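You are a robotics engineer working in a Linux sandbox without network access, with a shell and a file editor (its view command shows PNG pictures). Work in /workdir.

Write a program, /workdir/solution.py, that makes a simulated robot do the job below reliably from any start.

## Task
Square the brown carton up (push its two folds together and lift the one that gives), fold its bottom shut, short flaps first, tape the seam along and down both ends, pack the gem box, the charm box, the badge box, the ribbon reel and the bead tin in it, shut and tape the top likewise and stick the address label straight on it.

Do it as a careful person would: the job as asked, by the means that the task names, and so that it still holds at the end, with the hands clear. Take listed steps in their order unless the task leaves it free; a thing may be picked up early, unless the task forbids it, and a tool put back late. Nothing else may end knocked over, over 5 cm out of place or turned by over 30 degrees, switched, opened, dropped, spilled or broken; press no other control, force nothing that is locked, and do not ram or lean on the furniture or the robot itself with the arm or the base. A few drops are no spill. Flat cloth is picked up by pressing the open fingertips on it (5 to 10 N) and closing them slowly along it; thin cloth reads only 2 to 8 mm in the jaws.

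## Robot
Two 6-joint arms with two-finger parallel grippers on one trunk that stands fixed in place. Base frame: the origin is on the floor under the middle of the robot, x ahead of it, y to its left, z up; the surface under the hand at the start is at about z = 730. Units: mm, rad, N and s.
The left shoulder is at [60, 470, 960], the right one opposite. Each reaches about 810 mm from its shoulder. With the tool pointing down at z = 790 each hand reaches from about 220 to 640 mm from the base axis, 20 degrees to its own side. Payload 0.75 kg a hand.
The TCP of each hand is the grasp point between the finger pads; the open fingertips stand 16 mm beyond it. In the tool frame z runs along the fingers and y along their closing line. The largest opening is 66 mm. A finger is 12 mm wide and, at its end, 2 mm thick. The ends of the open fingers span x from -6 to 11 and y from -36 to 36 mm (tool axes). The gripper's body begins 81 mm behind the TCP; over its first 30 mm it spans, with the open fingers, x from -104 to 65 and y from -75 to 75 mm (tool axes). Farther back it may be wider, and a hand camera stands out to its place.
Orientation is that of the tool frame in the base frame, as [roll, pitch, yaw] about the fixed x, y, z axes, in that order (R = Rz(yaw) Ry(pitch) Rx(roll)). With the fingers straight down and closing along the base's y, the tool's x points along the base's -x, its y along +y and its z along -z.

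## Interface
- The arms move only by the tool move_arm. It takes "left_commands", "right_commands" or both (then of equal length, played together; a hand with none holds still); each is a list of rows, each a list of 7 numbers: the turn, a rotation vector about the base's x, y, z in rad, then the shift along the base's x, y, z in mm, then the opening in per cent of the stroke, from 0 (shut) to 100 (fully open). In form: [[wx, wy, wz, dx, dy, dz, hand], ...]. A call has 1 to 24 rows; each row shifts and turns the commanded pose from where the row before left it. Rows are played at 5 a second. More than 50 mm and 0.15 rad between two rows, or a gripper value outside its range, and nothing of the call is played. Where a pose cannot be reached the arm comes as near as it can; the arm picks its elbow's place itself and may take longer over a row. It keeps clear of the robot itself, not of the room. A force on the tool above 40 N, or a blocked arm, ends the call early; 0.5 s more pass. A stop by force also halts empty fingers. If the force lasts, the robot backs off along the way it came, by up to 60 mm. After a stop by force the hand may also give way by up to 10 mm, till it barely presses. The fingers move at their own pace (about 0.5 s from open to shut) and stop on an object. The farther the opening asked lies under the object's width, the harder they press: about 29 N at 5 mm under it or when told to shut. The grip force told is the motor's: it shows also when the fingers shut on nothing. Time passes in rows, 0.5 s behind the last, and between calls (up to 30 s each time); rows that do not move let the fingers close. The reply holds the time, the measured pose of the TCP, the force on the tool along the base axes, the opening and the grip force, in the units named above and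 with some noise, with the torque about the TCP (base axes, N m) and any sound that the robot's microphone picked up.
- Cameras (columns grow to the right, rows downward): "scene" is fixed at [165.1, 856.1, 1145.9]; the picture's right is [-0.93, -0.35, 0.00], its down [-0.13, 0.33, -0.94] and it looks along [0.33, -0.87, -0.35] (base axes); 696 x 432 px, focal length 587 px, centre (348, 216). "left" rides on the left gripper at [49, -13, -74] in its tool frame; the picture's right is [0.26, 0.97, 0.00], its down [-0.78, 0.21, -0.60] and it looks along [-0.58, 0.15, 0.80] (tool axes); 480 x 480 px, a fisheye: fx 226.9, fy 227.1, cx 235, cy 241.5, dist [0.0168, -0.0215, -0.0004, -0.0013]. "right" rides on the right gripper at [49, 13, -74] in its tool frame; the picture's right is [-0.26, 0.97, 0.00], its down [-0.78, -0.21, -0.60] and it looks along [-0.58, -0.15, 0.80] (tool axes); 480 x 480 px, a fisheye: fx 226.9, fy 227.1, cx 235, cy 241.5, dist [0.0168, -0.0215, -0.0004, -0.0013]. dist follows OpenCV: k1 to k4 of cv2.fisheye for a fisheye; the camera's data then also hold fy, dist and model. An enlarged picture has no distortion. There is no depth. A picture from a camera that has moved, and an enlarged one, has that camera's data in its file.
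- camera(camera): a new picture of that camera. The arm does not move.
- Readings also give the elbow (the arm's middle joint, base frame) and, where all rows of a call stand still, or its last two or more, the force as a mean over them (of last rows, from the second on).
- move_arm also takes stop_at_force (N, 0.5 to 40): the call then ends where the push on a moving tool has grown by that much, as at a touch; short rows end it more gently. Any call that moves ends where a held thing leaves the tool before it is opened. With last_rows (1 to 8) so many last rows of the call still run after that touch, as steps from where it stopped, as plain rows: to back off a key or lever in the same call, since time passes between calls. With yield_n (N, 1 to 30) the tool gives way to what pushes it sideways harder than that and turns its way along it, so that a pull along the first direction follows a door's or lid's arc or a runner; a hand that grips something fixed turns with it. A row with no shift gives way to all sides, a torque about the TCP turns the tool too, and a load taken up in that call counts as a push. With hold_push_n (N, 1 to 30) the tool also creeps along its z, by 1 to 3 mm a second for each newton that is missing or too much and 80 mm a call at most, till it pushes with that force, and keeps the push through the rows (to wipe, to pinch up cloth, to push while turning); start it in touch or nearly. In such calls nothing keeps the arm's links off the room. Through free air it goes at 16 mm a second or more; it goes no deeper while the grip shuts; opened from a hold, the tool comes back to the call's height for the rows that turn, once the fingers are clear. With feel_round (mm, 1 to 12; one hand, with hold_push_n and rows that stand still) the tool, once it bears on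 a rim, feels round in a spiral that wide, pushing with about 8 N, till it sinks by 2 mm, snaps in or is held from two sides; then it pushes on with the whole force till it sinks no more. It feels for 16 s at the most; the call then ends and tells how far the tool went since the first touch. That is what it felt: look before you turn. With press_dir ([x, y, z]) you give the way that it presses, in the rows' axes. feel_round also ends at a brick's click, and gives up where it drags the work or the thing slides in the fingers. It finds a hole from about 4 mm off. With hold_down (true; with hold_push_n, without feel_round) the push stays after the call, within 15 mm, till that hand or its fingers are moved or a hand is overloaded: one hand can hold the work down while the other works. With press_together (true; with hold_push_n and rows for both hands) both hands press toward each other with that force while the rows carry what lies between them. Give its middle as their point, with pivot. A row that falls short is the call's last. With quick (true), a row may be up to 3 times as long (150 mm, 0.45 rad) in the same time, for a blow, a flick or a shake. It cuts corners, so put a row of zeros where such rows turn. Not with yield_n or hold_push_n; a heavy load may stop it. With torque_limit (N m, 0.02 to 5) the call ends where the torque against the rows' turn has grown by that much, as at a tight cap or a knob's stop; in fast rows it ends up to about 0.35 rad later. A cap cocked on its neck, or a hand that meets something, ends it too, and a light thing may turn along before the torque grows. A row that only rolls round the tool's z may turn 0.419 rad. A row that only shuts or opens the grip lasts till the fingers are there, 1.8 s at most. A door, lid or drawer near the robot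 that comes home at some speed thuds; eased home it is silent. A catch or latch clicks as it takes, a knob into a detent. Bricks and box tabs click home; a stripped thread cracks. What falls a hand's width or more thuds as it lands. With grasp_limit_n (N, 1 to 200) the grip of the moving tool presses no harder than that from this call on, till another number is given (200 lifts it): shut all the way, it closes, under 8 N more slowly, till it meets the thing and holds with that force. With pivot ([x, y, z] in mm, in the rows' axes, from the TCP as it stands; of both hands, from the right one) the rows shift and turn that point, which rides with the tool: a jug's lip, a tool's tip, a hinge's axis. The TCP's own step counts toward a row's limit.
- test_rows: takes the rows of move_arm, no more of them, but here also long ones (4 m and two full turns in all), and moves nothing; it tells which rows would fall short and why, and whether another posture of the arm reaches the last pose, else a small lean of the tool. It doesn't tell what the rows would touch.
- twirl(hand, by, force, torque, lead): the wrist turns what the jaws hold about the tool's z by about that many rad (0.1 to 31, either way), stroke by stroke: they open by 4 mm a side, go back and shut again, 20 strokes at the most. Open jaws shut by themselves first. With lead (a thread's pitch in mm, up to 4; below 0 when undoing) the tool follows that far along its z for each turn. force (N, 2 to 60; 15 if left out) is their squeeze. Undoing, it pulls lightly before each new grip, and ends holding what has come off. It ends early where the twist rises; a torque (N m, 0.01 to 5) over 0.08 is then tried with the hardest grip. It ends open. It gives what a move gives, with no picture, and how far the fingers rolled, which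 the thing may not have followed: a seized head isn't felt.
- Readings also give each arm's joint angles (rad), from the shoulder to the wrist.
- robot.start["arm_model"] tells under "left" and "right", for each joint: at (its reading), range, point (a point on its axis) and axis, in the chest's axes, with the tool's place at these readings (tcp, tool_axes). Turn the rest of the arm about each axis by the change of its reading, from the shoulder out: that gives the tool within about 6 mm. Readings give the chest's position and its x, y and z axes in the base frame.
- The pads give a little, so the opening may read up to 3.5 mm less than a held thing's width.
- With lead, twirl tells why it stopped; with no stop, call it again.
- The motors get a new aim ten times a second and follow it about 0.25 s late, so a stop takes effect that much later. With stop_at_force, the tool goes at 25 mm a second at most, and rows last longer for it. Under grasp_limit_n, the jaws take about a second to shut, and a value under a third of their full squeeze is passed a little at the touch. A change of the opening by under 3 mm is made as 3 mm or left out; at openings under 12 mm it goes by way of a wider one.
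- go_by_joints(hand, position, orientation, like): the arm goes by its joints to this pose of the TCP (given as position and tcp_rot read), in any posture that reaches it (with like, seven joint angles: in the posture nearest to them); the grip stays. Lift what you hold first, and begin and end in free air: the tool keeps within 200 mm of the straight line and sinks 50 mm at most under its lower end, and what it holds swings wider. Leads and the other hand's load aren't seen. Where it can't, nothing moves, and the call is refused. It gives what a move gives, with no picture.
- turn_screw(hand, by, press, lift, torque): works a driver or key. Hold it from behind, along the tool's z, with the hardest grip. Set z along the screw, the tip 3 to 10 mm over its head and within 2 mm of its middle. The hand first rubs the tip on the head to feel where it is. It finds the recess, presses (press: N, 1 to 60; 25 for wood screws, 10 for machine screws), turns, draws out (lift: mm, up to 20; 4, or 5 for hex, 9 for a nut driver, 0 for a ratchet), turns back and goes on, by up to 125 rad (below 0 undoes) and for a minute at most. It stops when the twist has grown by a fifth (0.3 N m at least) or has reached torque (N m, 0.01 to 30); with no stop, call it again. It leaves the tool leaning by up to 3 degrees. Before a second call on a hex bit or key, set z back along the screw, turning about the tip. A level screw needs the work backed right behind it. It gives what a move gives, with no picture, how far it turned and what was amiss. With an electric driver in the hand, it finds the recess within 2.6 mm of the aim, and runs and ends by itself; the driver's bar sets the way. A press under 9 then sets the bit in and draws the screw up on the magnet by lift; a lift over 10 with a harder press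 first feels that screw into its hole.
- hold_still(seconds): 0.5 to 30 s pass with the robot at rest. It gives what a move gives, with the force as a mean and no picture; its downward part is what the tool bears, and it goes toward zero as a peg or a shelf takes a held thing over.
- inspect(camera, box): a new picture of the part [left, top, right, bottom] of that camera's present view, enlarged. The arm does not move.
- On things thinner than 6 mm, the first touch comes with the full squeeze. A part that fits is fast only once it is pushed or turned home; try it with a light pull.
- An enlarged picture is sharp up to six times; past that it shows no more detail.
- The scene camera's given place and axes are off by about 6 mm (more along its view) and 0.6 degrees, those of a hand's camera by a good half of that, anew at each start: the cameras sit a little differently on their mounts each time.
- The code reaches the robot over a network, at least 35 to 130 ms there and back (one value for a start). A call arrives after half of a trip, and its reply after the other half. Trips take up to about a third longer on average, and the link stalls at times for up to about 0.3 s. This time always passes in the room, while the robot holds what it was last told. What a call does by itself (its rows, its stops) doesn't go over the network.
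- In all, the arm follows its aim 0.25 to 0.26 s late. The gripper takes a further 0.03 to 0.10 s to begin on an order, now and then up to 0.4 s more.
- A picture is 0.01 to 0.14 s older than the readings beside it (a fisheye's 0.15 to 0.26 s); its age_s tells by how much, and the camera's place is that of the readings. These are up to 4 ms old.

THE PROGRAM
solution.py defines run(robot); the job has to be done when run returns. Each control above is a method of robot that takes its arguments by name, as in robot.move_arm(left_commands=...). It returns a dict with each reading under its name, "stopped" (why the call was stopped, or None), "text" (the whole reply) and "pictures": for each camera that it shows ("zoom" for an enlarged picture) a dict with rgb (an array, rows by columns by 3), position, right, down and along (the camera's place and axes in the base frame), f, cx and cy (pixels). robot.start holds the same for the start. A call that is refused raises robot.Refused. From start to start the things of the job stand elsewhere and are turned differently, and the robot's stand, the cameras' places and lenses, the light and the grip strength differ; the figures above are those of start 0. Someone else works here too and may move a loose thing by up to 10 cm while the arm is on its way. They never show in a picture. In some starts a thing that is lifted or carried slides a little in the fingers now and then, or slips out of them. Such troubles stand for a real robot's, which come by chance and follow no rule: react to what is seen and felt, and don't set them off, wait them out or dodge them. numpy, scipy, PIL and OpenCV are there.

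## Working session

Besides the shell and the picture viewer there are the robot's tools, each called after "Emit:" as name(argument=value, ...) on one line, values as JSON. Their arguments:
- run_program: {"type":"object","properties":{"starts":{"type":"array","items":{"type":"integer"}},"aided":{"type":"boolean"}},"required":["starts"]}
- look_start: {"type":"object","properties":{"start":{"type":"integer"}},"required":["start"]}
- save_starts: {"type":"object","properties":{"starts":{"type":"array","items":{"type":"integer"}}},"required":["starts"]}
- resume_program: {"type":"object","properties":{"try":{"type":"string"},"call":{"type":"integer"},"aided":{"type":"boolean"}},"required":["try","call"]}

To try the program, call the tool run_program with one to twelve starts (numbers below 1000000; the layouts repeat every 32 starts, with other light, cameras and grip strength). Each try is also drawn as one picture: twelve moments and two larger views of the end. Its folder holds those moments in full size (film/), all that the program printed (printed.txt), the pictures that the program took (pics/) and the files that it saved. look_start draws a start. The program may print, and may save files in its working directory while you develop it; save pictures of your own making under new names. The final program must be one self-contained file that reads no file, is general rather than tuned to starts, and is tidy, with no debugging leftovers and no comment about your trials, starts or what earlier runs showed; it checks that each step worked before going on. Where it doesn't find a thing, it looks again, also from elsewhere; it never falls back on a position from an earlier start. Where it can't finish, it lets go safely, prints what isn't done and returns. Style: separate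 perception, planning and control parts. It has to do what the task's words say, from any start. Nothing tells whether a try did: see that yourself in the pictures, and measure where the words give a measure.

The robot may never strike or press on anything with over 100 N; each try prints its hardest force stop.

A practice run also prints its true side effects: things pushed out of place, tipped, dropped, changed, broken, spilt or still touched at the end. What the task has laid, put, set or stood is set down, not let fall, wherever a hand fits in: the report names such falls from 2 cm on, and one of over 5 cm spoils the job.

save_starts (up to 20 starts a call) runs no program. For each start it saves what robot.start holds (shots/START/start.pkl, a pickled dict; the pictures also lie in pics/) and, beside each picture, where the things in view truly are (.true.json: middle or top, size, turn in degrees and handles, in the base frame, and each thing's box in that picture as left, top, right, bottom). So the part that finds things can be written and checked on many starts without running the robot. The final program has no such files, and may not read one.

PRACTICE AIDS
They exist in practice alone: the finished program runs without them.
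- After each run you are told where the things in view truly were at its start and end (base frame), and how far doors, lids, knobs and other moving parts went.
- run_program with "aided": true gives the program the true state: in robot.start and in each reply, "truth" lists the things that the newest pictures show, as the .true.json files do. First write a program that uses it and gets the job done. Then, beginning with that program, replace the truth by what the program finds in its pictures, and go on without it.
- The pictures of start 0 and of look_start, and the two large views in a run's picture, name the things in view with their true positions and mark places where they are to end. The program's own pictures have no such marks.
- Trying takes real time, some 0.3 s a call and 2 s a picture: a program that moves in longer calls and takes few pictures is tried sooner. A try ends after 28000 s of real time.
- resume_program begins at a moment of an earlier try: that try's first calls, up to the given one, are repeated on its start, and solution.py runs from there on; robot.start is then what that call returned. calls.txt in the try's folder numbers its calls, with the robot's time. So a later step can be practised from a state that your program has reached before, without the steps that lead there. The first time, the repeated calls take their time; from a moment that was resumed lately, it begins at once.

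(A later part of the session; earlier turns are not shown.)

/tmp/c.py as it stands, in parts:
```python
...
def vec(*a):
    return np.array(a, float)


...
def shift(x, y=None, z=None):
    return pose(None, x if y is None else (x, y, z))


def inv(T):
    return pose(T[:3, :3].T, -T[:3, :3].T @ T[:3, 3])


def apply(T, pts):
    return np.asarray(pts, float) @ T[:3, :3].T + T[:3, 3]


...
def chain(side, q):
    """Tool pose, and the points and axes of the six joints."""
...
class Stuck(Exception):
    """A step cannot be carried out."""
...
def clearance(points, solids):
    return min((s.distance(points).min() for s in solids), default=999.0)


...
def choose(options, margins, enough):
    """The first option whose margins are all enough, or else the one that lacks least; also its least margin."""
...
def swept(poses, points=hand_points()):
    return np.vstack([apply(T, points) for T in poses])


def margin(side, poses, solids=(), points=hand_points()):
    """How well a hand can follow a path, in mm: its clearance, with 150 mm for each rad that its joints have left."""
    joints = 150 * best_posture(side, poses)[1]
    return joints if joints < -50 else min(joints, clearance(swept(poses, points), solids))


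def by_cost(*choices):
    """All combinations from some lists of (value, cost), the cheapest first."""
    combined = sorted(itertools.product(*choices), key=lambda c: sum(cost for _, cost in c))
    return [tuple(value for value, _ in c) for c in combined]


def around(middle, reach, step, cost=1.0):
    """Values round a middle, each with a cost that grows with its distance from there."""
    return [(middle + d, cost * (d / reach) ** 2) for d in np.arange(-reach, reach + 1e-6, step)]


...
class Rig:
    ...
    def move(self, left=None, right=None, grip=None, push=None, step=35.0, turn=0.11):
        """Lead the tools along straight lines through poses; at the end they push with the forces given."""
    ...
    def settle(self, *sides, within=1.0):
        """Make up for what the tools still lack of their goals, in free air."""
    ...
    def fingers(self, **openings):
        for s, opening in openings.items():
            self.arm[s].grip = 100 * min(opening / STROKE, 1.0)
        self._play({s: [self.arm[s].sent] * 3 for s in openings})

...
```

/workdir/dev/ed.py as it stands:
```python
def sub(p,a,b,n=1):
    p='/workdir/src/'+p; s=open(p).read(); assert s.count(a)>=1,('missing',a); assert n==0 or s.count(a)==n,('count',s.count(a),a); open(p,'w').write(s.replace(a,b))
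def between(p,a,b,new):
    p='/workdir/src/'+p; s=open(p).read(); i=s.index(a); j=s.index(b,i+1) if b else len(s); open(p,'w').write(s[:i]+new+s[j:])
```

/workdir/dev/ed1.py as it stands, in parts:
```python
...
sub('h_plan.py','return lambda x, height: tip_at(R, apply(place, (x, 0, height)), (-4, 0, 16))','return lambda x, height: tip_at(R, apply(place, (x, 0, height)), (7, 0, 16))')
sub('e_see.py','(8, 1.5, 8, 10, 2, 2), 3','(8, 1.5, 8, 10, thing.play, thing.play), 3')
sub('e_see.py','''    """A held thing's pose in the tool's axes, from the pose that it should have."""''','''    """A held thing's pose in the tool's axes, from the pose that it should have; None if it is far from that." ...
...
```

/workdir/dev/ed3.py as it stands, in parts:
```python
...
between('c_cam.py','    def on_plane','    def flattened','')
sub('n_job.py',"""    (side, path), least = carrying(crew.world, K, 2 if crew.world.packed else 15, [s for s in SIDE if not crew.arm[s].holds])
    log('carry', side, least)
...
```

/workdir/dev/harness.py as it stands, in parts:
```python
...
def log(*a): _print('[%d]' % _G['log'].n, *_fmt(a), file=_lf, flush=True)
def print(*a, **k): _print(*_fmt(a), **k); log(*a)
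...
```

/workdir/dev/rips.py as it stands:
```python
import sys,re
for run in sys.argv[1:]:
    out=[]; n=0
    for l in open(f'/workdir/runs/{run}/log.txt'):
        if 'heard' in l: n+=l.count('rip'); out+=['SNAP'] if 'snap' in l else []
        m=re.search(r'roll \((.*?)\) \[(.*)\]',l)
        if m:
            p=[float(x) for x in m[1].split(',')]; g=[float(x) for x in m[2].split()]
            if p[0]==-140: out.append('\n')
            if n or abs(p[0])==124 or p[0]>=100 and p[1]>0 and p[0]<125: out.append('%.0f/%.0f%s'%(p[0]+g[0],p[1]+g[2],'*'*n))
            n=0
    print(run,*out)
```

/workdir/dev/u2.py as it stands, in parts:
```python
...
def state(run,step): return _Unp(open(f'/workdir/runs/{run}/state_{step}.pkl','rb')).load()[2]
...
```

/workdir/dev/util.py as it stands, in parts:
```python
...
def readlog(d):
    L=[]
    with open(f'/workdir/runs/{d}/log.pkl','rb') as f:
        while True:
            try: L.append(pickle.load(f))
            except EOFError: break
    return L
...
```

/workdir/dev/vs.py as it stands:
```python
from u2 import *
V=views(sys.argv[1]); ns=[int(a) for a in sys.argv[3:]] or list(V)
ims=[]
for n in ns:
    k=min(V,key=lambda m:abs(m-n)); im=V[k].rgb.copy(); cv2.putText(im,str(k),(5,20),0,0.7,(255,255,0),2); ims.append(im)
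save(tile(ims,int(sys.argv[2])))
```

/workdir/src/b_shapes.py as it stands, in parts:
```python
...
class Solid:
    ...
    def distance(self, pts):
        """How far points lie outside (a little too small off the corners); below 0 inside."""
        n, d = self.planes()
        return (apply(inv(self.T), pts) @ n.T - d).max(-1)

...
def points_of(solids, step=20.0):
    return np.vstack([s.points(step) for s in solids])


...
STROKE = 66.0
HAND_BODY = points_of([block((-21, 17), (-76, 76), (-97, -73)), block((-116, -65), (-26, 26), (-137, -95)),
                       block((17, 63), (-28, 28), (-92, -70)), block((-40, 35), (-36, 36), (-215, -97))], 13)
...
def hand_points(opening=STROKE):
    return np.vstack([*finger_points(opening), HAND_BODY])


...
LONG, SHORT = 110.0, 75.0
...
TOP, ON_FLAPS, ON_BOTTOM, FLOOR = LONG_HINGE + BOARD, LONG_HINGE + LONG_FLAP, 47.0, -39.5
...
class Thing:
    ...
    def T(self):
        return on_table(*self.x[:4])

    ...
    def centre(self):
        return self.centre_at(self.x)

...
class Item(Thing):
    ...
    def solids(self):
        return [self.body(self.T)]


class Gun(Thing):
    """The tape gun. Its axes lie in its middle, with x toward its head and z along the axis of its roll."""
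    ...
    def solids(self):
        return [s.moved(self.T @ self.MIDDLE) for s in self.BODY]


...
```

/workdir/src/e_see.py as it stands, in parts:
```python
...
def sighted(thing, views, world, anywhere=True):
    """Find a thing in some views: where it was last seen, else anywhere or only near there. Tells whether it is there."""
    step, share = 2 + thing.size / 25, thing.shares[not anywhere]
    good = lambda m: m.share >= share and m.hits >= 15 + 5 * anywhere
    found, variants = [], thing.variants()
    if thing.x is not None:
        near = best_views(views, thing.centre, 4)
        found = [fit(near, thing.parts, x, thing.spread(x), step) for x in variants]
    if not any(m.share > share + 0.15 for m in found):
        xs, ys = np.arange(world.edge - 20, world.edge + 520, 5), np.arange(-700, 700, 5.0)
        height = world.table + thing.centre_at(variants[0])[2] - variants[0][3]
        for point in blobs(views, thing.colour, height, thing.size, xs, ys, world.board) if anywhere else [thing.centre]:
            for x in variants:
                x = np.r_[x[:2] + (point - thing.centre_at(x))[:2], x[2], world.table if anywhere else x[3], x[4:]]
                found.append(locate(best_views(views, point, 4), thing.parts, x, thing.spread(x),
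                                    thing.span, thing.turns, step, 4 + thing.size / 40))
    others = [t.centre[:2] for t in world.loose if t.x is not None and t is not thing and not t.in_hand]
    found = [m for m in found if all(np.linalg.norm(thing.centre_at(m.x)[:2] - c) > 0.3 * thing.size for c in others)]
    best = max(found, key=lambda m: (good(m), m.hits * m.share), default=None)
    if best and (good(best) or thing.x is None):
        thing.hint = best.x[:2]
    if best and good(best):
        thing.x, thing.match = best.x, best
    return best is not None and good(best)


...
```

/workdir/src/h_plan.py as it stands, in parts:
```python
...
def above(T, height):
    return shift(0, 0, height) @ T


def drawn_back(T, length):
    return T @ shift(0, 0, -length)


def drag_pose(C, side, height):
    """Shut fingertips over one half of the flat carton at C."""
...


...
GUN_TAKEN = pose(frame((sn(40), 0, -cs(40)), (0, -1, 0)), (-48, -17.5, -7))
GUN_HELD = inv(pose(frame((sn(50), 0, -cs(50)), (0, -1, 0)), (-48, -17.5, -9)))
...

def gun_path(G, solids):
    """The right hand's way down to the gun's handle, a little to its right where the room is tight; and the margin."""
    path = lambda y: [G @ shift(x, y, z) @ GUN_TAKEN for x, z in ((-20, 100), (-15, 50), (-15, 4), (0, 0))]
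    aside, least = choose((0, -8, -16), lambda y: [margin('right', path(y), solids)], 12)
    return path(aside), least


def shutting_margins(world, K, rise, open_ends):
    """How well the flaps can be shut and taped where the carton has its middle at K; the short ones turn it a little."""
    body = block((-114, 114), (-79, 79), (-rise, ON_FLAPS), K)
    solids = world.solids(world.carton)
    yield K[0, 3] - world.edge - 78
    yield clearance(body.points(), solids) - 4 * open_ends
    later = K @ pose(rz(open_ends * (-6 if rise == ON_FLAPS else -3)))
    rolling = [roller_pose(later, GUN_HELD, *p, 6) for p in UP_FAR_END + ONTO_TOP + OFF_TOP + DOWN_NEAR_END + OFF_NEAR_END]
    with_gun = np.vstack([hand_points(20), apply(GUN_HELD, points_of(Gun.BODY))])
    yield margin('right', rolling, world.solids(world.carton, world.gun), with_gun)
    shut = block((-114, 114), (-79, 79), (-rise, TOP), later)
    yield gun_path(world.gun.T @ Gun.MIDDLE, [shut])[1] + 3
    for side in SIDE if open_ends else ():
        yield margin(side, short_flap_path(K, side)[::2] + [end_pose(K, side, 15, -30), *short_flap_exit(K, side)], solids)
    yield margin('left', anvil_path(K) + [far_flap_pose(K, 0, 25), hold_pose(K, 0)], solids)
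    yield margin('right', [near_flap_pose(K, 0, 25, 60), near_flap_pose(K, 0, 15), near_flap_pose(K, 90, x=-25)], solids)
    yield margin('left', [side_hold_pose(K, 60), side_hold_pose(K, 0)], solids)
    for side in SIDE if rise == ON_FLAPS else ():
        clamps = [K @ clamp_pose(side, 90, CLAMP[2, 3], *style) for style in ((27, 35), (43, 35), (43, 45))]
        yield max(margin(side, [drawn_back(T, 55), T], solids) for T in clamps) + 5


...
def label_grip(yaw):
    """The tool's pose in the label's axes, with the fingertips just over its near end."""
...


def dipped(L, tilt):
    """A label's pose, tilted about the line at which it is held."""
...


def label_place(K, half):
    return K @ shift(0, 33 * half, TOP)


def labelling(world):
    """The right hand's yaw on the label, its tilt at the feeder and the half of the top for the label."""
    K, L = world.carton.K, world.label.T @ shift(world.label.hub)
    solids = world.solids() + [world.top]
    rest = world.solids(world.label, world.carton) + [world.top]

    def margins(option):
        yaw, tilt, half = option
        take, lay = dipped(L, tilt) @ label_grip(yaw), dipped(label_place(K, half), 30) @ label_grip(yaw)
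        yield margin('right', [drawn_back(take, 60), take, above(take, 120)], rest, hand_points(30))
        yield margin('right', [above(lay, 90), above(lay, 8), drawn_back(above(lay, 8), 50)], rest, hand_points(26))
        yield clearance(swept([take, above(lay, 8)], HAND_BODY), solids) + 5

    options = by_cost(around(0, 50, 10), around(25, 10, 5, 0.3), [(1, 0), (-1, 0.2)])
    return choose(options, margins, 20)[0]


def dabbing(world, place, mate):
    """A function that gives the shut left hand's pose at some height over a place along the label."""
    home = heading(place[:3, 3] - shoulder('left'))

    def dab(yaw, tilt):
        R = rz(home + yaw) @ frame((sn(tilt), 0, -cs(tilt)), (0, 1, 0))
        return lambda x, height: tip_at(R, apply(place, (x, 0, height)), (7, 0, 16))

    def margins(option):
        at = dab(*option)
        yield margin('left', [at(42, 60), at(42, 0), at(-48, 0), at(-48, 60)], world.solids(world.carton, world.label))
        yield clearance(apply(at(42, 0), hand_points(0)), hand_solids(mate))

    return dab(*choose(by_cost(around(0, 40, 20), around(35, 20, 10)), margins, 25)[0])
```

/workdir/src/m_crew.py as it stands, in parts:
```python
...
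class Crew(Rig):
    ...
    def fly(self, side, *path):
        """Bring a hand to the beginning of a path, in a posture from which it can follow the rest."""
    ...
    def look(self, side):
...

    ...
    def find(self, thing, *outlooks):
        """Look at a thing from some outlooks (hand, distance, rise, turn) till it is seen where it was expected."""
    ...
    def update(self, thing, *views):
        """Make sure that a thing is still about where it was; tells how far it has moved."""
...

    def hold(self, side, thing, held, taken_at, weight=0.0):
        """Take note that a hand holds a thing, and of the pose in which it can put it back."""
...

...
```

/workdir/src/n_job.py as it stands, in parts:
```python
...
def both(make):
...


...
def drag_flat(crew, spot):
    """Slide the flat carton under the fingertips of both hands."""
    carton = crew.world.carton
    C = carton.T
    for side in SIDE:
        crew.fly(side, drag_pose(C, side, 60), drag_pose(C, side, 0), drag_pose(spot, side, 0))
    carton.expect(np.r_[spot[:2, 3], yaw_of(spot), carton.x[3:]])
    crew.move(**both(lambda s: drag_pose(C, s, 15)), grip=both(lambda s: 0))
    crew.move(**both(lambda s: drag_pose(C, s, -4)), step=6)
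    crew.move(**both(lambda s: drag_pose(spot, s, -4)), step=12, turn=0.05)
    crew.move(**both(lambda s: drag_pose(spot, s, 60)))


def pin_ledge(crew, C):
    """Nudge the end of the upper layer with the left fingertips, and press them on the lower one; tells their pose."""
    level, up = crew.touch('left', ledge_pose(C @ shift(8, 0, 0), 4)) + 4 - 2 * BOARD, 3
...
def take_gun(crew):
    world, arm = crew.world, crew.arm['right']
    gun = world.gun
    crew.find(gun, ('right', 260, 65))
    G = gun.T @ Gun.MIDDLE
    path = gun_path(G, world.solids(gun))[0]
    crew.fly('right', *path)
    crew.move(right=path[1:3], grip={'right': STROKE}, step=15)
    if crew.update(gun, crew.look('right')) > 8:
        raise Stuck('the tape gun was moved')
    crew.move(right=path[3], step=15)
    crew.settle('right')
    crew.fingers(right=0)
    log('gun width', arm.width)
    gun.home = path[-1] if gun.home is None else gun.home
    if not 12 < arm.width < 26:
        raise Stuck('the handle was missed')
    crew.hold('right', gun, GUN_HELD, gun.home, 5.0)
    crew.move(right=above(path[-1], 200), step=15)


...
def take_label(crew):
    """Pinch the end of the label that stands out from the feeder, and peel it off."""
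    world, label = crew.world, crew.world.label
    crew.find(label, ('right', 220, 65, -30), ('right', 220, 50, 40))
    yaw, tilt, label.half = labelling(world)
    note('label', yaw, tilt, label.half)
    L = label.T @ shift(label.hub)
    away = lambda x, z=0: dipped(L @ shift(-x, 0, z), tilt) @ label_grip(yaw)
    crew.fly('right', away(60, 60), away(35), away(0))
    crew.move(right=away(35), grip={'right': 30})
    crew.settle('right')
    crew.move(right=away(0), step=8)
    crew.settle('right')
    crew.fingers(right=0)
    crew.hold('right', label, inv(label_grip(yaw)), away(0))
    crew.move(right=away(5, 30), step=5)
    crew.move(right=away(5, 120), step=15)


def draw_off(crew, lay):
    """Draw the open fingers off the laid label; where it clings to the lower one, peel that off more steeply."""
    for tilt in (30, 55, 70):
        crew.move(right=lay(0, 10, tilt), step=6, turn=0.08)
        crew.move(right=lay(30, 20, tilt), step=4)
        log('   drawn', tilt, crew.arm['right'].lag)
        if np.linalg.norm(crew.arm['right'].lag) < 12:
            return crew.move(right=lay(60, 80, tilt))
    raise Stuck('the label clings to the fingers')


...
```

```bash
cd /workdir/dev; cat > e2_.py <<'E'
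from ed import *
sub('e_see.py',"""    others = [t.centre[:2] for t in world.loose if t.x is not None and t is not thing and not t.in_hand]
""","""    alike = [t for t in world.loose if t is not thing and world.carton not in (t, thing)]
    others = [t.centre[:2] for t in alike if t.x is not None and not t.in_hand]
""")
sub('n_job.py','''    crew.move(**both(lambda s: drag_pose(spot, s, 60)))
''','''    crew.move(**both(lambda s: drag_pose(spot, s, 60)))
    for item in crew.world.items:
        if clearance(points_of(item.solids()), carton.solids()) < 3:
            item.hint = item.x[:2] = item.x[:2] + (max(spot[0, 3] + ON_FLAPS + 25 - item.x[0], 0) * (item.x[1] < spot[1, 3] + LONG), 0)
''')
E
cd ../runs; grep -n "stop\|gun" 097_start93/printed.txt | cut -c1-160 | head -30;  grep -n "gun" 097_start93/log.txt | cut -c1-160 | head -40
```

```text
2:   table 730.4 E 245 gun [ 450.1 -285.4] label [ 397.6 -440.6    1.1] shares [ 8.9  9.6  8.9  9.5  9.9  8.  10.   8.5]
7:   gun 0.97 [ 13.1  -1.8 -17.6]
10:   [339] STOP stopped in row 2 (right hand): the force on the tool passed its limit at 56 N (the readings are from after the stop) <shut_carton:2277 tape_sea
12:     at [339] take_gun:2187 move:1651
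13:   gun 0.95 [ 18.8  -1.1 -21.5]
22:   [663] STOP stopped in row 3 (left hand): the held thing left the tool <shut_carton:2273 fold_short_flaps:2113>
23:   [712] STOP stopped in row 8 (right hand): the force on the tool passed its limit at 47 N (the readings are from after the stop) <shut_carton:2277 tape_sea
25:     at [712] take_gun:2184 move:1651
26:   [722] STOP stopped in row 8 (right hand): the force on the tool passed its limit at 44 N (the readings are from after the stop) <shut_carton:2277 tape_sea
28:     at [722] take_gun:2184 move:1651
29:   [732] STOP stopped in row 8 (right hand): the force on the tool passed its limit at 43 N (the readings are from after the stop) <shut_carton:2277 tape_sea
31:     at [732] take_gun:2184 move:1651
32:   [742] STOP stopped in row 8 (right hand): the force on the tool passed its limit at 42 N (the readings are from after the stop) <shut_carton:2277 tape_sea
34:     at [742] take_gun:2184 move:1651
36:     at [747] shut_carton:2277 tape_seam:2204 persist:1950 take_gun:2184 move:1651
37:   gun 0.95 [ 7.7 -0.8 -7.5]
2:[85]    table 730.4 E 245 gun [ 450.1 -285.4] label [ 397.6 -440.6    1.1] shares [ 8.9  9.6  8.9  9.5  9.9  8.  10.   8.5]
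28:[256] tape gun [ 453 -301    1  729] 0.90 err [ 2.3 -4.6] -1.4
29:[260] tape gun [ 451 -301    1  730] 0.75 err [-0.3 -5.5] -0.9
31:[265] gun width 21.8
32:[269]    gun 0.97 [ 13.1  -1.8 -17.6]
66:[334] tape gun [ 467 -303    0  728] 0.97 err [ 2.7 -5.4] -0.4
67:[338] tape gun [ 465 -304    0  728] 0.85 err [ 1.2 -5.6] -0.2
68:[339]    [339] STOP stopped in row 2 (right hand): the force on the tool passed its limit at 56 N (the readings are from after the stop) <shut_carton:2277 ta
70:[339]      at [339] take_gun:2187 move:1651
71:[347] tape gun [ 466 -304    0  729] 0.96 err [ 2.4 -5.5] -0.1
72:[351] tape gun [ 463 -304    0  730] 0.65 err [-0.7 -6.2] -0.4
74:[356] gun width 21.8
75:[360]    gun 0.95 [ 18.8  -1.1 -21.5]
180:[710] tape gun [ 471 -305    0  728] 0.95 err [ 2.6 -4.9] -0.4
181:[712]    [712] STOP stopped in row 8 (right hand): the force on the tool passed its limit at 47 N (the readings are from after the stop) <shut_carton:2277 t
183:[712]      at [712] take_gun:2184 move:1651
184:[720] tape gun [ 470 -305   -1  729] 0.98 err [ 2.3 -4.8] -0.7
185:[722]    [722] STOP stopped in row 8 (right hand): the force on the tool passed its limit at 44 N (the readings are from after the stop) <shut_carton:2277 t
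187:[722]      at [722] take_gun:2184 move:1651
188:[730] tape gun [ 469 -305    0  729] 0.90 err [ 1.5 -5.2] 0.1
189:[732]    [732] STOP stopped in row 8 (right hand): the force on the tool passed its limit at 43 N (the readings are from after the stop) <shut_carton:2277 t
191:[732]      at [732] take_gun:2184 move:1651
192:[740] tape gun [ 470 -305   -1  728] 0.95 err [ 2.4 -4.8] -0.7
193:[742]    [742] STOP stopped in row 8 (right hand): the force on the tool passed its limit at 42 N (the readings are from after the stop) <shut_carton:2277 t
195:[742]      at [742] take_gun:2184 move:1651
197:[747]      at [747] shut_carton:2277 tape_seam:2204 persist:1950 take_gun:2184 move:1651
206:[793] tape gun [ 471 -305   -1  728] 0.96 err [ 2.6 -4.9] -0.7
207:[797] tape gun [ 467 -306   -1  730] 0.71 err [-0.9 -5.8] -0.8
209:[802] gun width 21.8
210:[806]    gun 0.95 [ 7.7 -0.8 -7.5]
```

```bash
cd /workdir/dev; cat > g8.py <<'E'
from u2 import *
run='097_start93'; c=state(run,'tape2'); w=c.world; L=readlog(run)
a=c.arm['right']
last={}
for n,name,kw,r in L:
    for t in r.get('truth',[]) or []:
        if 'centre' in t and t.get('yaw') is not None: last[t['name']]=t
    if n in (259,261,263,337,339,350,352,712,722,742,796,798):
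        q=np.delete(np.array(r['right_joint angles']),2); T=chain('right',q+a.offsets)[0]
        g=last['red tape gun']; k=last['brown carton']
        w.gun.x=vec(*g['centre'][:2],g['yaw']-90 if abs(g['yaw'])>45 else g['yaw'],730)
        P=apply(T,hand_points(r['right_width']))
        f=w.label.solids(); out=[]
        for s in f+w.gun.solids(): d=s.distance(P); out.append((round(d.min()),hand_points(r['right_width'])[d.argmin()].round()))
        print(n,name,T[:3,3].round(),'F',np.round(r['right_force']),'gun',g['centre'],g['yaw'],'carton',k['centre'],k['yaw'],'minz',P[:,2].min().round(),out[:len(f)])
print(w.label.x, [ (s.T[:3,3].round()) for s in w.label.solids()], last['address label'], [k for k in last])
E
python3 g8.py | cut -c1-330; sed -n '/^class Gun/,/^class Carton/p' ../src/b_shapes.py; grep -n "^GUN_" ../src/h_plan.py
```

```text
259 hold_still [ 391. -319.  754.] F [-4. -2.  6.] gun [451.0, -296.0, 759.0] 2.0 carton [443.0, 1.0, 851.0] 143.0 minz 739.0 [(3, array([ 26.,  59., -48.]))]
261 move_arm [ 405. -320.  749.] F [-6. -1.  4.] gun [451.0, -296.0, 759.0] 2.0 carton [443.0, 1.0, 851.0] 143.0 minz 734.0 [(2, array([ 26.,  59., -48.]))]
263 move_arm [ 403. -319.  748.] F [2. 1. 4.] gun [451.0, -296.0, 759.0] 2.0 carton [443.0, 1.0, 851.0] 143.0 minz 733.0 [(2, array([ 26.,  59., -48.]))]
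337 hold_still [ 405. -322.  760.] F [-15.  -2.  25.] gun [464.0, -298.0, 759.0] 0.0 carton [443.0, -4.0, 851.0] 145.0 minz 745.0 [(3, array([ 20.,  56., -32.]))]
339 move_arm [ 404. -322.  760.] F [-4.  1.  7.] gun [464.0, -298.0, 759.0] 0.0 carton [444.0, -4.0, 851.0] 145.0 minz 745.0 [(2, array([ 20.,  56., -32.]))]
350 hold_still [ 403. -320.  752.] F [-4. -1.  6.] gun [464.0, -298.0, 759.0] 0.0 carton [444.0, -4.0, 851.0] 145.0 minz 737.0 [(2, array([ 26.,  59., -48.]))]
352 move_arm [ 416. -321.  746.] F [-5. -2.  5.] gun [464.0, -298.0, 759.0] 0.0 carton [444.0, -4.0, 851.0] 145.0 minz 732.0 [(-3, array([ -2.,  76., -73.]))]
712 move_arm [ 408. -323.  763.] F [-4. -3.  3.] gun [468.0, -300.0, 759.0] 0.0 carton [364.0, -143.0, 777.0] 146.0 minz 748.0 [(2, array([ 20.,  56., -32.]))]
722 move_arm [ 407. -322.  762.] F [-4.  1.  6.] gun [468.0, -300.0, 759.0] 0.0 carton [364.0, -143.0, 777.0] 146.0 minz 747.0 [(2, array([ 20.,  56., -32.]))]
742 move_arm [ 408. -323.  762.] F [-4.  1.  6.] gun [468.0, -300.0, 759.0] 0.0 carton [364.0, -143.0, 777.0] 146.0 minz 748.0 [(2, array([ 20.,  56., -32.]))]
796 hold_still [ 406. -321.  751.] F [-2. -2.  6.] gun [468.0, -300.0, 759.0] 0.0 carton [375.0, -145.0, 777.0] 148.0 minz 736.0 [(1, array([ 26.,  59., -48.]))]
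798 move_arm [ 419. -321.  746.] F [-10.  -3.   7.] gun [468.0, -300.0, 759.0] 0.0 carton [375.0, -146.0, 777.0] 148.0 minz 731.0 [(-3, array([ -2.,  76., -73.]))]
[ 397.58 -440.6     1.06  730.09] [array([ 398., -441.,  730.])] {'name': 'address label', 'centre': [406.0, -115.0, 825.0], 'size': [76.0, 114.0, 0.0], 'yaw': 58.0, 'tilt': 0, 'foot_top_z': [824.0, 825.0]} ['brown carton', 'gem box', 'charm box', 'badge box', 'ribbon reel', 'bead tin', 'address label', 'label feeder', 'red tape
class Gun(Thing):
    """The tape gun. Its axes lie in its middle, with x toward its head and z along the axis of its roll."""
    name, colour, hub, shares = 'tape gun', 'orange', vec(35.5, 9.5, 53), (0.6, 0.35)
    home = None
    MIDDLE, ROLL, ROLLER = shift(0, 0, 29), shift(35.5, 9.5, 0), vec(141.5, -50.5, 0)
    BODY = [drum(56, (-29, 29), ROLL), block((-154, 0), (-29, -6), (-15, 15)), block((70, 154), (-63, -5), (-29, 29))]

    def parts_at(self, G):
        return {'red': [drum(37.5, (23.8, 24), G @ self.ROLL), block((-153, -23), (-27, -8), (-12, 12), G)]}

    def parts(self, x):
        return self.parts_at(on_table(*x) @ self.MIDDLE)

    def own_solids(self):
        return self.BODY

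    def solids(self):
        return [s.moved(self.T @ self.MIDDLE) for s in self.BODY]


class Label(Thing):
    """The address label on its feeder, with x along its length. It is held at the place HELD of that axis."""
    name, colour, hub, size, shares = 'address label', 'white', vec(0, 0, 75), 90, (0.65, 0.65)
    HALF, HELD = vec(57, 38), -40.0
    half, laid = 1, False

    def parts_at(self, L):
        return {'white': [block(*np.outer(self.HALF, (-1, 1)), (-0.2, 0), L)]}

    def parts(self, x):
        return self.parts_at(on_table(*x) @ shift(self.hub))

    def drooping(self, L, droop):
        """Its free part, bent down by so many degrees in all."""
        piece, T, solids = (self.HALF[0] - self.HELD) / 3, L @ shift(self.HELD, 0, 0), []
        for share in (0.5, 0.35, 0.15):
            T = T @ pose(ry(share * droop))
            solids.append(block((0, piece), self.HALF[1] * vec(-1, 1), (-0.2, 0), T))
            T = T @ shift(piece, 0, 0)
        return solids

    def own_solids(self):
        return self.drooping(np.eye(4), 20)

    def solids(self):
        return [block((-33, 86), (-60, 60), (0, 75), self.T)]


class Carton(Thing):
114:GUN_TAKEN = pose(frame((sn(40), 0, -cs(40)), (0, -1, 0)), (-48, -17.5, -7))
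115:GUN_HELD = inv(pose(frame((sn(50), 0, -cs(50)), (0, -1, 0)), (-48, -17.5, -9)))
```

```bash
cd /workdir/dev; python3 vs.py 097_start93 3 710 260 338
```

```text
(no output)
```

View /tmp/a.png

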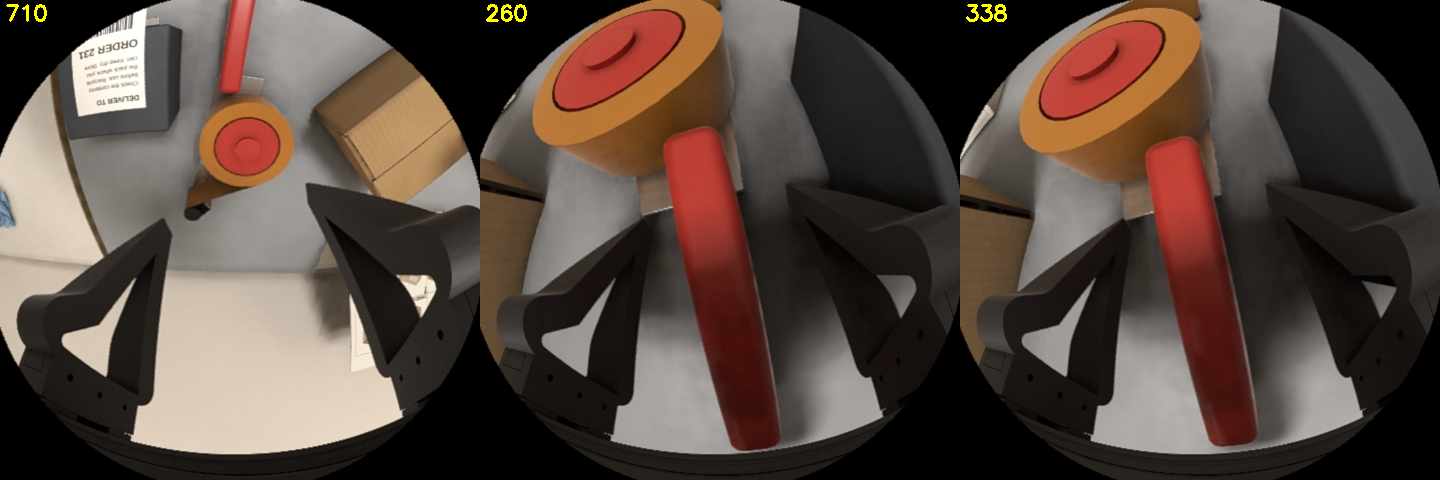

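```bash
cd /workdir/runs; for d in 09[57]_*; do echo $d $(sed -n 2p $d/printed.txt | sed 's/shares.*//; s/table [0-9.]*//') '|' $(grep "^   gun " $d/printed.txt | sed 's/gun//' | tr -d '\n'); done | cut -c1-230; sed -n '/^def tape_seam/,/^def turn_over/p' ../src/n_job.py
```

```text
095_start64 E 295 gun [ 504.9 -327.7] label [ 534.3 -497. 5.5] | 0.92 [ 4.9 -1.3 -2. ] 0.93 [-2.5 -1.3 2.9]
095_start65 E 291 gun [ 498.9 -284. ] label [ 514.2 -443.6 -0.3] | 0.95 [ 2.1 -0.6 -4. ] 0.97 [-8.1 0.1 1.2]
095_start67 E 241 gun [ 452.7 -329.8] label [ 591. -507.3 23.8] | 0.96 [-6.9 0.5 10.1] 0.95 [-1.9 -0.8 -2.3]
095_start70 E 239 gun [ 448.2 -279.5] label [ 464.2 -439.3 -0.1] | 0.95 [-0.8 -0.9 1.3] 0.95 [ 2.1 -0.9 -2.7]
095_start71 E 239 gun [ 445.8 -379.9] label [ 559. -561.1 21.9] | 0.95 [ 9.3 -1.3 -12.3] 0.95 [ 1.8 -1.1 -0.3]
095_start73 E 243 gun [ 450.8 -283. ] label [ 414.5 -431.6 -9.2] | 0.76 [-1.5 -0.3 2.4] 0.9 [ 0.8 -0.6 -2.1]
095_start75 E 295 gun [ 505.4 -328.4] label [ 577.6 -502.8 10.6] | 0.98 [-2.2 -0.5 3.3] 0.97 [-5.8 -1. 4.5]
095_start76 E 239 gun [ 445.6 -234.4] label [ 557.3 -416.7 28. ] | 0.94 [-0.2 -1.4 2.2] 0.95 [ 4.8 -1. -3.5]
095_start77 E 337 gun [ 542.8 -234.8] label [ 509.8 -411.6 0.2] | 0.93 [-0.7 -1.1 1.2] 0.91 [ 5.2 -1.3 0.2] 0.93 [ 0.3 -0.8 2. ] 0.95 [-3.5 -1.2 2.1]
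095_start78 E 245 gun [ 453.2 -276.9] label [ 468.4 -437.4 -0.2] | 0.91 [-3.3 0.6 10.6] 0.96 [-10.9 -0.7 12.1]
095_start79 E 249 gun [ 456.7 -381. ] label [ 472. -540.7 -0.2] | 0.97 [-4.5 -0.4 4.6] 0.92 [-7. 0.8 13.4] 0.9 [-1.5 -0.7 3. ]
095_start80 E 293 gun [ 499.3 -281.4] label [ 483.1 -442.3 11.9] | 0.94 [-0.8 -1.4 2.8]
097_start103 E 239 gun [ 446.8 -379.4] label [ 559.9 -561.2 21.9] | 0.86 [-1. -0.2 4.2] 0.73 [-2. -0.8 2.4]
097_start112 E 293 gun [ 499.1 -280.9] label [ 482.8 -441.3 12. ] | 0.95 [ 10.3 -1. -12.2] 0.94 [ 15.9 -0.7 -17.2]
097_start81 E 289 gun [ 498.2 -330.6] label [ 417.3 -503.8 3.7] | 0.91 [-0.6 -0.6 -0.5] 0.92 [-0.8 -0.6 -2.8]
097_start82 E 243 gun [ 453.3 -279.2] label [ 514. -442.8 8.4] | 0.98 [-4.5 -0.7 3.6] 0.98 [-5.1 -0.7 4.9]
097_start83 E 243 gun [ 451.1 -232.6] label [ 466.2 -392.2 -0.2] | 0.87 [ 2.1 -0.5 -1.5] 0.87 [-3.6 -0.1 3.8]
097_start87 E 241 gun [ 454. -376.6] label [ 401.6 -531.5 3.5] | 0.92 [ 3. -1.1 -3. ] 0.94 [ 8.2 -0.4 -3.8]
097_start88 E 243 gun [ 451.3 -231.7] label [ 570.4 -394.2 -9.6] | 0.95 [ 13.8 -0.5 -17. ] 0.92 [ 19.2 -0.3 -22.6] 0.96 [ 5.7 -0.3 -7.1] 0.95 [ 14.4 -0.3 -19.8]
097_start89 E 239 gun [ 444.4 -334.5] label [ 452. -511.7 23.9] | 0.96 [-3.7 -0.5 4.7] 0.84 [-6.2 -0.4 3.4]
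097_start91 E 245 gun [ 451.9 -329.9] label [ 538.1 -490.2 -17.4] | 0.97 [ 4.5 -0.9 -1.7] 0.98 [-5.8 -0.5 4. ]
097_start92 E 243 gun [ 453.7 -277. ] label [ 493.7 -436.8 1.4] |
097_start93 E 245 gun [ 450.1 -285.4] label [ 397.6 -440.6 1.1] | 0.97 [ 13.1 -1.8 -17.6] 0.95 [ 18.8 -1.1 -21.5] 0.95 [ 7.7 -0.8 -7.5]
097_start94 E 237 gun [ 444.3 -282. ] label [ 399.5 -465.1 0.9] | 0.94 [ 1.4 -0.4 -1.2] 0.91 [-2.9 -0.8 1.4]
def tape_seam(crew):
    """Run the gun up the far end, along the seam and down the near end, while the left hand holds the carton."""
    world, carton = crew.world, crew.world.carton
    crew.update(carton, *(crew.look_at('right', carton.centre, 300, 45, turn) for turn in (-30, 30)))
    if carton.bends[2:].min() < 75:
        raise Stuck('a long flap has come up')
    persist(crew, take_gun, sides=('right',))
    K, arm = carton.K, crew.arm['right']
    crew.fly('right', *(roller_pose(K, GUN_HELD, *p, 12) for p in UP_FAR_END + ONTO_TOP + OFF_TOP + DOWN_NEAR_END + OFF_NEAR_END))
    held = crew.in_hand('right', world.gun, GUN_HELD)
    note('   gun', world.gun.match.share, apply(held, Gun.ROLLER) - apply(GUN_HELD, Gun.ROLLER))

    def roll(path, force=(0, 0, 0), step=5):
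        """Tells whether tape was heard to come off the roll."""
        crew.move(right=[roller_pose(K, held, *p, 12) for p in path], push={'right': along(K, *force)}, step=step)
        lag = apply(inv(K) @ arm.at @ held, Gun.ROLLER) - apply(inv(K) @ arm.goal @ held, Gun.ROLLER)
        log('   roll', path[-1], lag)
        if arm.width < 10 or np.linalg.norm(lag) > 35:
            raise Stuck('the tape gun has caught')
        _tg(K, held, path)
        return 'rip' in crew.reply['text']

    hold = crew.arm['left'].goal
    crew.move(hold, push={'left': (0, 0, -17)})
    roll(UP_FAR_END[:3], step=15)
    crew.settle('right')
    roll(UP_FAR_END[3:4], (7.5, 0, 0))
    roll(UP_FAR_END[4:], (7.5, 0, 0))
    roll(ONTO_TOP[:3], step=6)
    roll(ONTO_TOP[3:], (0, 0, -9), step=3)
    roll([(-45, 12, 22)], (0, 0, -9))
    crew.move(hold)
    crew.move([above(hold, 30), left_on_top(K, 150, -110, 65)], step=15, grip={'left': 0})
    for s in (0, 50, 100):
        roll([(s, 12, 26 + s / 10)], (0, 0, -9))
    crew.fly('left', side_hold_pose(K @ shift(0, -20, 0), 50), side_hold_pose(K, 0))
    crew.move(side_hold_pose(K, 15), step=15)
    crew.move(side_hold_pose(K, -1), push={'left': (0, 0, -15)}, step=5)
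    roll(OFF_TOP[:1], (0, 0, -9), step=3)
    roll(OFF_TOP[1:], step=4)
    s, z, lean = DOWN_NEAR_END[0]
    for higher in (0, 7, 14):
        if roll([(s, z + higher, lean)], (-8, 0, 0), step=2):
            break
    for stroke in (DOWN_NEAR_END[1:], DOWN_NEAR_END[1::-1]):
        roll(stroke, (-8, 0, 0))
    roll(OFF_TOP[-1:], step=8)
    roll(OFF_NEAR_END, step=10)
    crew.move(side_hold_pose(K, -1))
    crew.move([side_hold_pose(K, 30), drawn_back(side_hold_pose(K, 50), 60)], step=15)
    crew.rest('left')
    crew.put_back('right')
    world.gun.home, carton.sure = None, False


def taped(crew):
    """Look whether tape lies all along the seam and down both ends."""
    carton, views = crew.find_carton(), []
    K = carton.K
    for rise, more in ((40, 0), (55, 25)):
        for side in SIDE:
            end = apply(K, (SIDE[side] * LONG, 0, 20))
            turn = wrap(heading(SIDE[side] * K[:3, 0]) - heading(shoulder(side) - end))
            views.append(crew.look_at(side, end, 230, rise, np.clip(turn, -70 - more, 70 + more)))
        shown = tape_shown(views, K)
        note('   tape', ' '.join('%.0f' % (100 * s) if s < 0.12 else '?' if s > 90 else '+' for s in shown))
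        if np.isfinite(shown).all() and shown.min() > 0.04:
            break
    return shown.min() > 0.025


def shut_carton(crew, rise):
    """Fold the upper flaps, short ones first, and tape them."""
    if crew.find_carton().bends[2:].max() < 25:
        stand_for_shutting(crew, rise)
        fold_short_flaps(crew)
    for _ in range(3):
        stand_for_shutting(crew, rise, False)
        fold_long_flaps(crew)
        tape_seam(crew)
        if taped(crew):
            return
    print('Not done well: the tape does not show all along the seam and down both ends')


def turn_over(crew):
```

```bash
cd /workdir/runs; grep -h "tape [+0-9?-]\|   gun " 097_start88/printed.txt 097_start112/printed.txt 097_start93/printed.txt 095_start77/printed.txt 095_start79/printed.txt; cd ../dev; python3 rips.py 097_start88 2>&1 | cut -c1-170 | head -64
```

```text
   gun 0.95 [ 13.8  -0.5 -17. ]
   tape + + + + + + 1 -0 -0 -0 0 -1 + 8 10
   tape + + + + + + 1 -0 -0 -0 0 3 + 11 10
   gun 0.92 [ 19.2  -0.3 -22.6]
   tape + + + + + + + + + + + + + 8 7
== tape 358 (cpu 4) [373 -60 155  93]
   gun 0.96 [ 5.7 -0.3 -7.1]
   tape + + + + + + + + + + + + -0 11 12
   tape + + + + + + + + + + + + 1 + +
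   gun 0.95 [ 14.4  -0.3 -19.8]
   tape + + + + + + + + + + + + + 11 11
   gun 0.95 [ 10.3  -1.  -12.2]
   tape + + + + + + + + + + + + + 7 7
== tape 271 (cpu 3) [ 431 -101  145   93]
   gun 0.94 [ 15.9  -0.7 -17.2]
   tape + + + + + + + + + + + + + + +
   gun 0.97 [ 13.1  -1.8 -17.6]
   tape + + + + + + + + + + + 0 0 9 9
   tape + + + + + + + + + + + 0 0 + +
   gun 0.95 [ 18.8  -1.1 -21.5]
   tape + + + + + + + + + + + + + 9 9
== tape 411 (cpu 4) [404 -70 145  93]
   gun 0.95 [ 7.7 -0.8 -7.5]
   tape + + + + + + + + + + + + + + +
   gun 0.93 [-0.7 -1.1  1.2]
   tape + + + + + + + + + + + + + 9 7
== tape 446 (cpu 7) [429 -69 150  92]
   gun 0.91 [ 5.2 -1.3  0.2]
   gun 0.93 [ 0.3 -0.8  2. ]
   gun 0.95 [-3.5 -1.2  2.1]
   tape + + + + + + + + + + + + + + 11
   gun 0.97 [-4.5 -0.4  4.6]
   tape + + + + + + 9 10 11 + + 1 1 6 7
   tape + + + + + + + + + + + 1 1 + +
   gun 0.92 [-7.   0.8 13.4]
   tape + + + + + + + + + + + + + 5 5
== tape 353 (cpu 4) [ 428 -104  149   94]
   gun 0.9 [-1.5 -0.7  3. ]
   tape + + + + + + + + + + + + + + +
097_start88 
 -111/-47* -110/-16* -98/12* -50/11* -6/11** SNAP 93/10 109/9 110/-13* SNAP 104/-44 101/-18* SNAP 
 -113/-46* -111/-14* -98/11* -49/11** -3/10* 45/10*** 96/10*** 110/9 113/-11* 107/-45* SNAP 102/-14* SNAP 
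 -116/-48* SNAP -113/-17** -101/10* -53/10* -9/10** 44/9** 91/9* 106/8* 113/-10* 110/-46 111/-14 SNAP 
 SNAP -115/-48** -113/-17* -101/10* -52/10* -10/10* 42/9** 93/8** 108/8* 115/-11* SNAP 111/-46** SNAP 110/-15** SNAP
```

```bash
cd /workdir/dev; cat > e2_.py <<'E'
from ed import *
sub('e_see.py',"""    others = [t.centre[:2] for t in world.loose if t.x is not None and t is not thing and not t.in_hand]
""","""    alike = [t for t in world.loose if t is not thing and world.carton not in (t, thing)]
    others = [t.centre[:2] for t in alike if t.x is not None and not t.in_hand]
""")
sub('n_job.py','''    crew.move(**both(lambda s: drag_pose(spot, s, 60)))
''','''    crew.move(**both(lambda s: drag_pose(spot, s, 60)))
    for item in crew.world.items:
        if clearance(points_of(item.solids()), carton.solids()) < 3:
            crew.find(item, ('left', 280, 65))
''')
# label
between('h_plan.py','def label_place','def dabbing','''def label_place(K, half):
    return K @ shift(0, 33 * half, TOP)


def peeling_path(label, yaw, tilt):
    """The right hand's way to the label's end, and up from the feeder with it."""
    L = label.T @ shift(label.hub)
    return [dipped(L @ shift(-x, 0, z), tilt) @ label_grip(yaw) for x, z in ((45, 70), (35, 0), (0, 0), (5, 30), (5, 120))]


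def labelling(world):
    """The right hand's yaw on the label, its tilt at the feeder and the half of the top for the label."""
    solids = world.solids() + [world.top]
    rest = world.solids(world.label, world.carton) + [world.top]

    def margins(option):
        yaw, tilt, half = option
        path, lay = peeling_path(world.label, yaw, tilt), dipped(label_place(world.carton.K, half), 30) @ label_grip(yaw)
        yield margin('right', path, rest, hand_points(30))
        yield margin('right', [above(lay, 90), above(lay, 8), drawn_back(above(lay, 8), 50)], rest, hand_points(26))
        yield clearance(swept([path[2], above(lay, 8)], HAND_BODY), solids) + 5
        yield 20 - 0.8 * max(tilt - 35, 0)

    options = by_cost(around(0, 50, 10), around(25, 10, 5, 0.3) + [(40, 1), (45, 1)], [(1, 0), (-1, 0.2)])
    return choose(options, margins, 20)[0]


''')
between('n_job.py',"    L = label.T @ shift(label.hub)\n","def draw_off","""    over, before, grip, peeled, clear = path = peeling_path(label, yaw, tilt)
    crew.fly('right', *path)
    crew.move(right=before, grip={'right': max(30, tilt - 5)})
    crew.settle('right')
    crew.move(right=grip, step=8)
    crew.settle('right')
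    crew.fingers(right=0)
    crew.hold('right', label, inv(label_grip(yaw)), grip)
    crew.move(right=peeled, step=5)
    crew.move(right=clear, step=15)


""")
sub('n_job.py',"over, before, grip, peeled, clear = path = peeling_path","_, before, grip, peeled, clear = path = peeling_path")
# gun
between('h_plan.py','def gun_path','def shutting_margins','''def gun_path(gun, solids):
    """The right hand's way down to the gun's handle, a little aside where the room is tight; how far aside, and the margin."""
    path = lambda y: [gun.T @ Gun.MIDDLE @ shift(x, y, z) @ GUN_TAKEN for x, z in ((-20, 100), (-15, 50), (-15, 4), (0, 0))]
    options = [y for y in (0, -8, 8, -16, 16) if y not in gun.missed_at[-2:]]
    aside, least = choose(options, lambda y: [margin('right', path(y), solids)], 12)
    return path(aside), aside, least


''')
sub('h_plan.py',"    yield gun_path(world.gun.T @ Gun.MIDDLE, [shut])[1] + 3\n","    yield gun_path(world.gun, [shut, *world.label.solids()])[2] + 3\n")
sub('b_shapes.py',"    home = None\n","    home, missed_at = None, ()\n")
sub('n_job.py',"""    G = gun.T @ Gun.MIDDLE
    path = gun_path(G, world.solids(gun))[0]
    crew.fly('right', *path)
    crew.move(right=path[1:3], grip={'right': STROKE}, step=15)
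    if crew.update(gun, crew.look('right')) > 8:
        raise Stuck('the tape gun was moved')
""","""    path, aside, _ = gun_path(gun, world.solids(gun))
    log('gun aside', aside, _)
    crew.fly('right', *path)
    gun.missed_at += (aside,)
    crew.move(right=path[1:3], grip={'right': STROKE}, step=15)
    if crew.update(gun, crew.look('right')) > 8:
        gun.missed_at = ()
        raise Stuck('the tape gun was moved')
""")
sub('n_job.py',"""    crew.hold('right', gun, GUN_HELD, gun.home, 5.0)
""","""    gun.missed_at = ()
    crew.hold('right', gun, GUN_HELD, gun.home, 5.0)
""")
E
python3 e2_.py; sed -n '/^def seen_in_hand/,/^def [a-z_]*(.*):$/p' ../src/e_see.py; sed -n '/    def back_off/,$p' ../src/m_crew.py; sed -n '/    def fly/,/    def look_at/p' ../src/m_crew.py
```

```text
def seen_in_hand(thing, view, held):
    """A held thing's pose in the tool's axes, from the pose that it should have; None if it is far from that."""
    slid = lambda x: pose(ry(x[3]) @ rx(x[4]) @ rz(x[5]), x[:3]) @ held
    model = lambda x: thing.parts_at(view.tool @ slid(x))
    found = [fit([view], model, vec(0, 0, z, turn, 0, 0), (8, 1.5, 8, 10, thing.play, thing.play), 3, (16, 10, 5, 3))
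             for z, turn in ((0, 0), (0, 12), (0, -12), (10, 0))]
    best = max(found, key=lambda m: m.hits * m.share)
    thing.match = best
    return slid(best.x) if best.share >= 0.5 and best.hits >= 20 else None


def label_in_hand(label, views, tool, held):
    def back_off(self, sides):
        """Take some hands off the work, with what they hold put back."""
        self.world.carton.sure = False
        with contextlib.suppress(Stuck):
            self.move(**{side: self.arm[side].at for side in sides}, step=10)
        for side in sides:
            arm = self.arm[side]
            if arm.holds is self.world.label:
                return
            if arm.holds and arm.width < 10:
                self.let_go(side)
            if not arm.holds:
                with contextlib.suppress(Stuck):
                    self.fingers(**{side: min(arm.width + 15, STROKE)})
        for side in sides:
            arm = self.arm[side]
            if not arm.idle:
                ways = arm.way_out, above(drawn_back(arm.goal, 40), 70), above(arm.goal, 40), drawn_back(arm.goal, 60)
                for way_out in (way for way in ways if way is not None):
                    with contextlib.suppress(Stuck):
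                        self.move(**{side: way_out}, step=15)
                        break
        for side in sorted(sides, key=lambda s: self.arm[s].busy):
            with contextlib.suppress(Stuck, self.robot.Refused):
                if self.arm[side].holds:
                    self.put_back(side)
                self.rest(side)

    def clear_away(self):
        """Leave both hands empty and away from the work."""
        for side, arm in self.arm.items():
            with contextlib.suppress(Stuck, self.robot.Refused):
                if arm.holds:
                    self.put_back(side)
                self.rest(side)

    def height(self, side, T):
        """How much higher the fingertips are than in the pose T."""
        tips = np.vstack(finger_points(self.arm[side].width))
        return apply(self.arm[side].at, tips)[:, 2].min() - apply(T, tips)[:, 2].min()

    def touch(self, side, T):
        """Set the fingertips down on what lies under the pose T; tells how much higher than there it is."""
        self.move(**{side: above(T, 12)})
        self.move(**{side: above(T, 9)})
        self.settle(side)
        self.move(**{side: above(T, -3)}, step=3)
        return self.height(side, T)
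    def fly(self, side, *path):
        """Bring a hand to the beginning of a path, in a posture from which it can follow the rest."""
        arm = self.arm[side]
        q = best_posture(side, path, arm.aim + arm.offsets)[0]
        if q is None:
            raise Stuck('the %s hand cannot reach its place' % side)
        mate = self.arm[other(side)]
        if mate.idle and clearance(swept(path, arm.points), hand_solids(mate.at)) < 30:
            self.rest(mate.side)
        self.go(side, q)
        arm.idle, arm.way_out = False, None

    def rest(self, side):
        arm = self.arm[side]
        if np.abs(arm.aim + arm.offsets - REST)[:3].max() > 0.05:
            self.go(side, np.r_[REST[:3], arm.aim[3], 0.5 * np.sign(arm.aim[4]), arm.aim[5]])
        arm.idle = True

    def look(self, side):
        view = super().look(side)
        if self.arm[side].camera is not None:
            view.screens = [self.world.aisle] + hand_solids(self.arm[other(side)].at)
        return view

    def look_at(self, side, target, distance, rise, turn=0.0):
```

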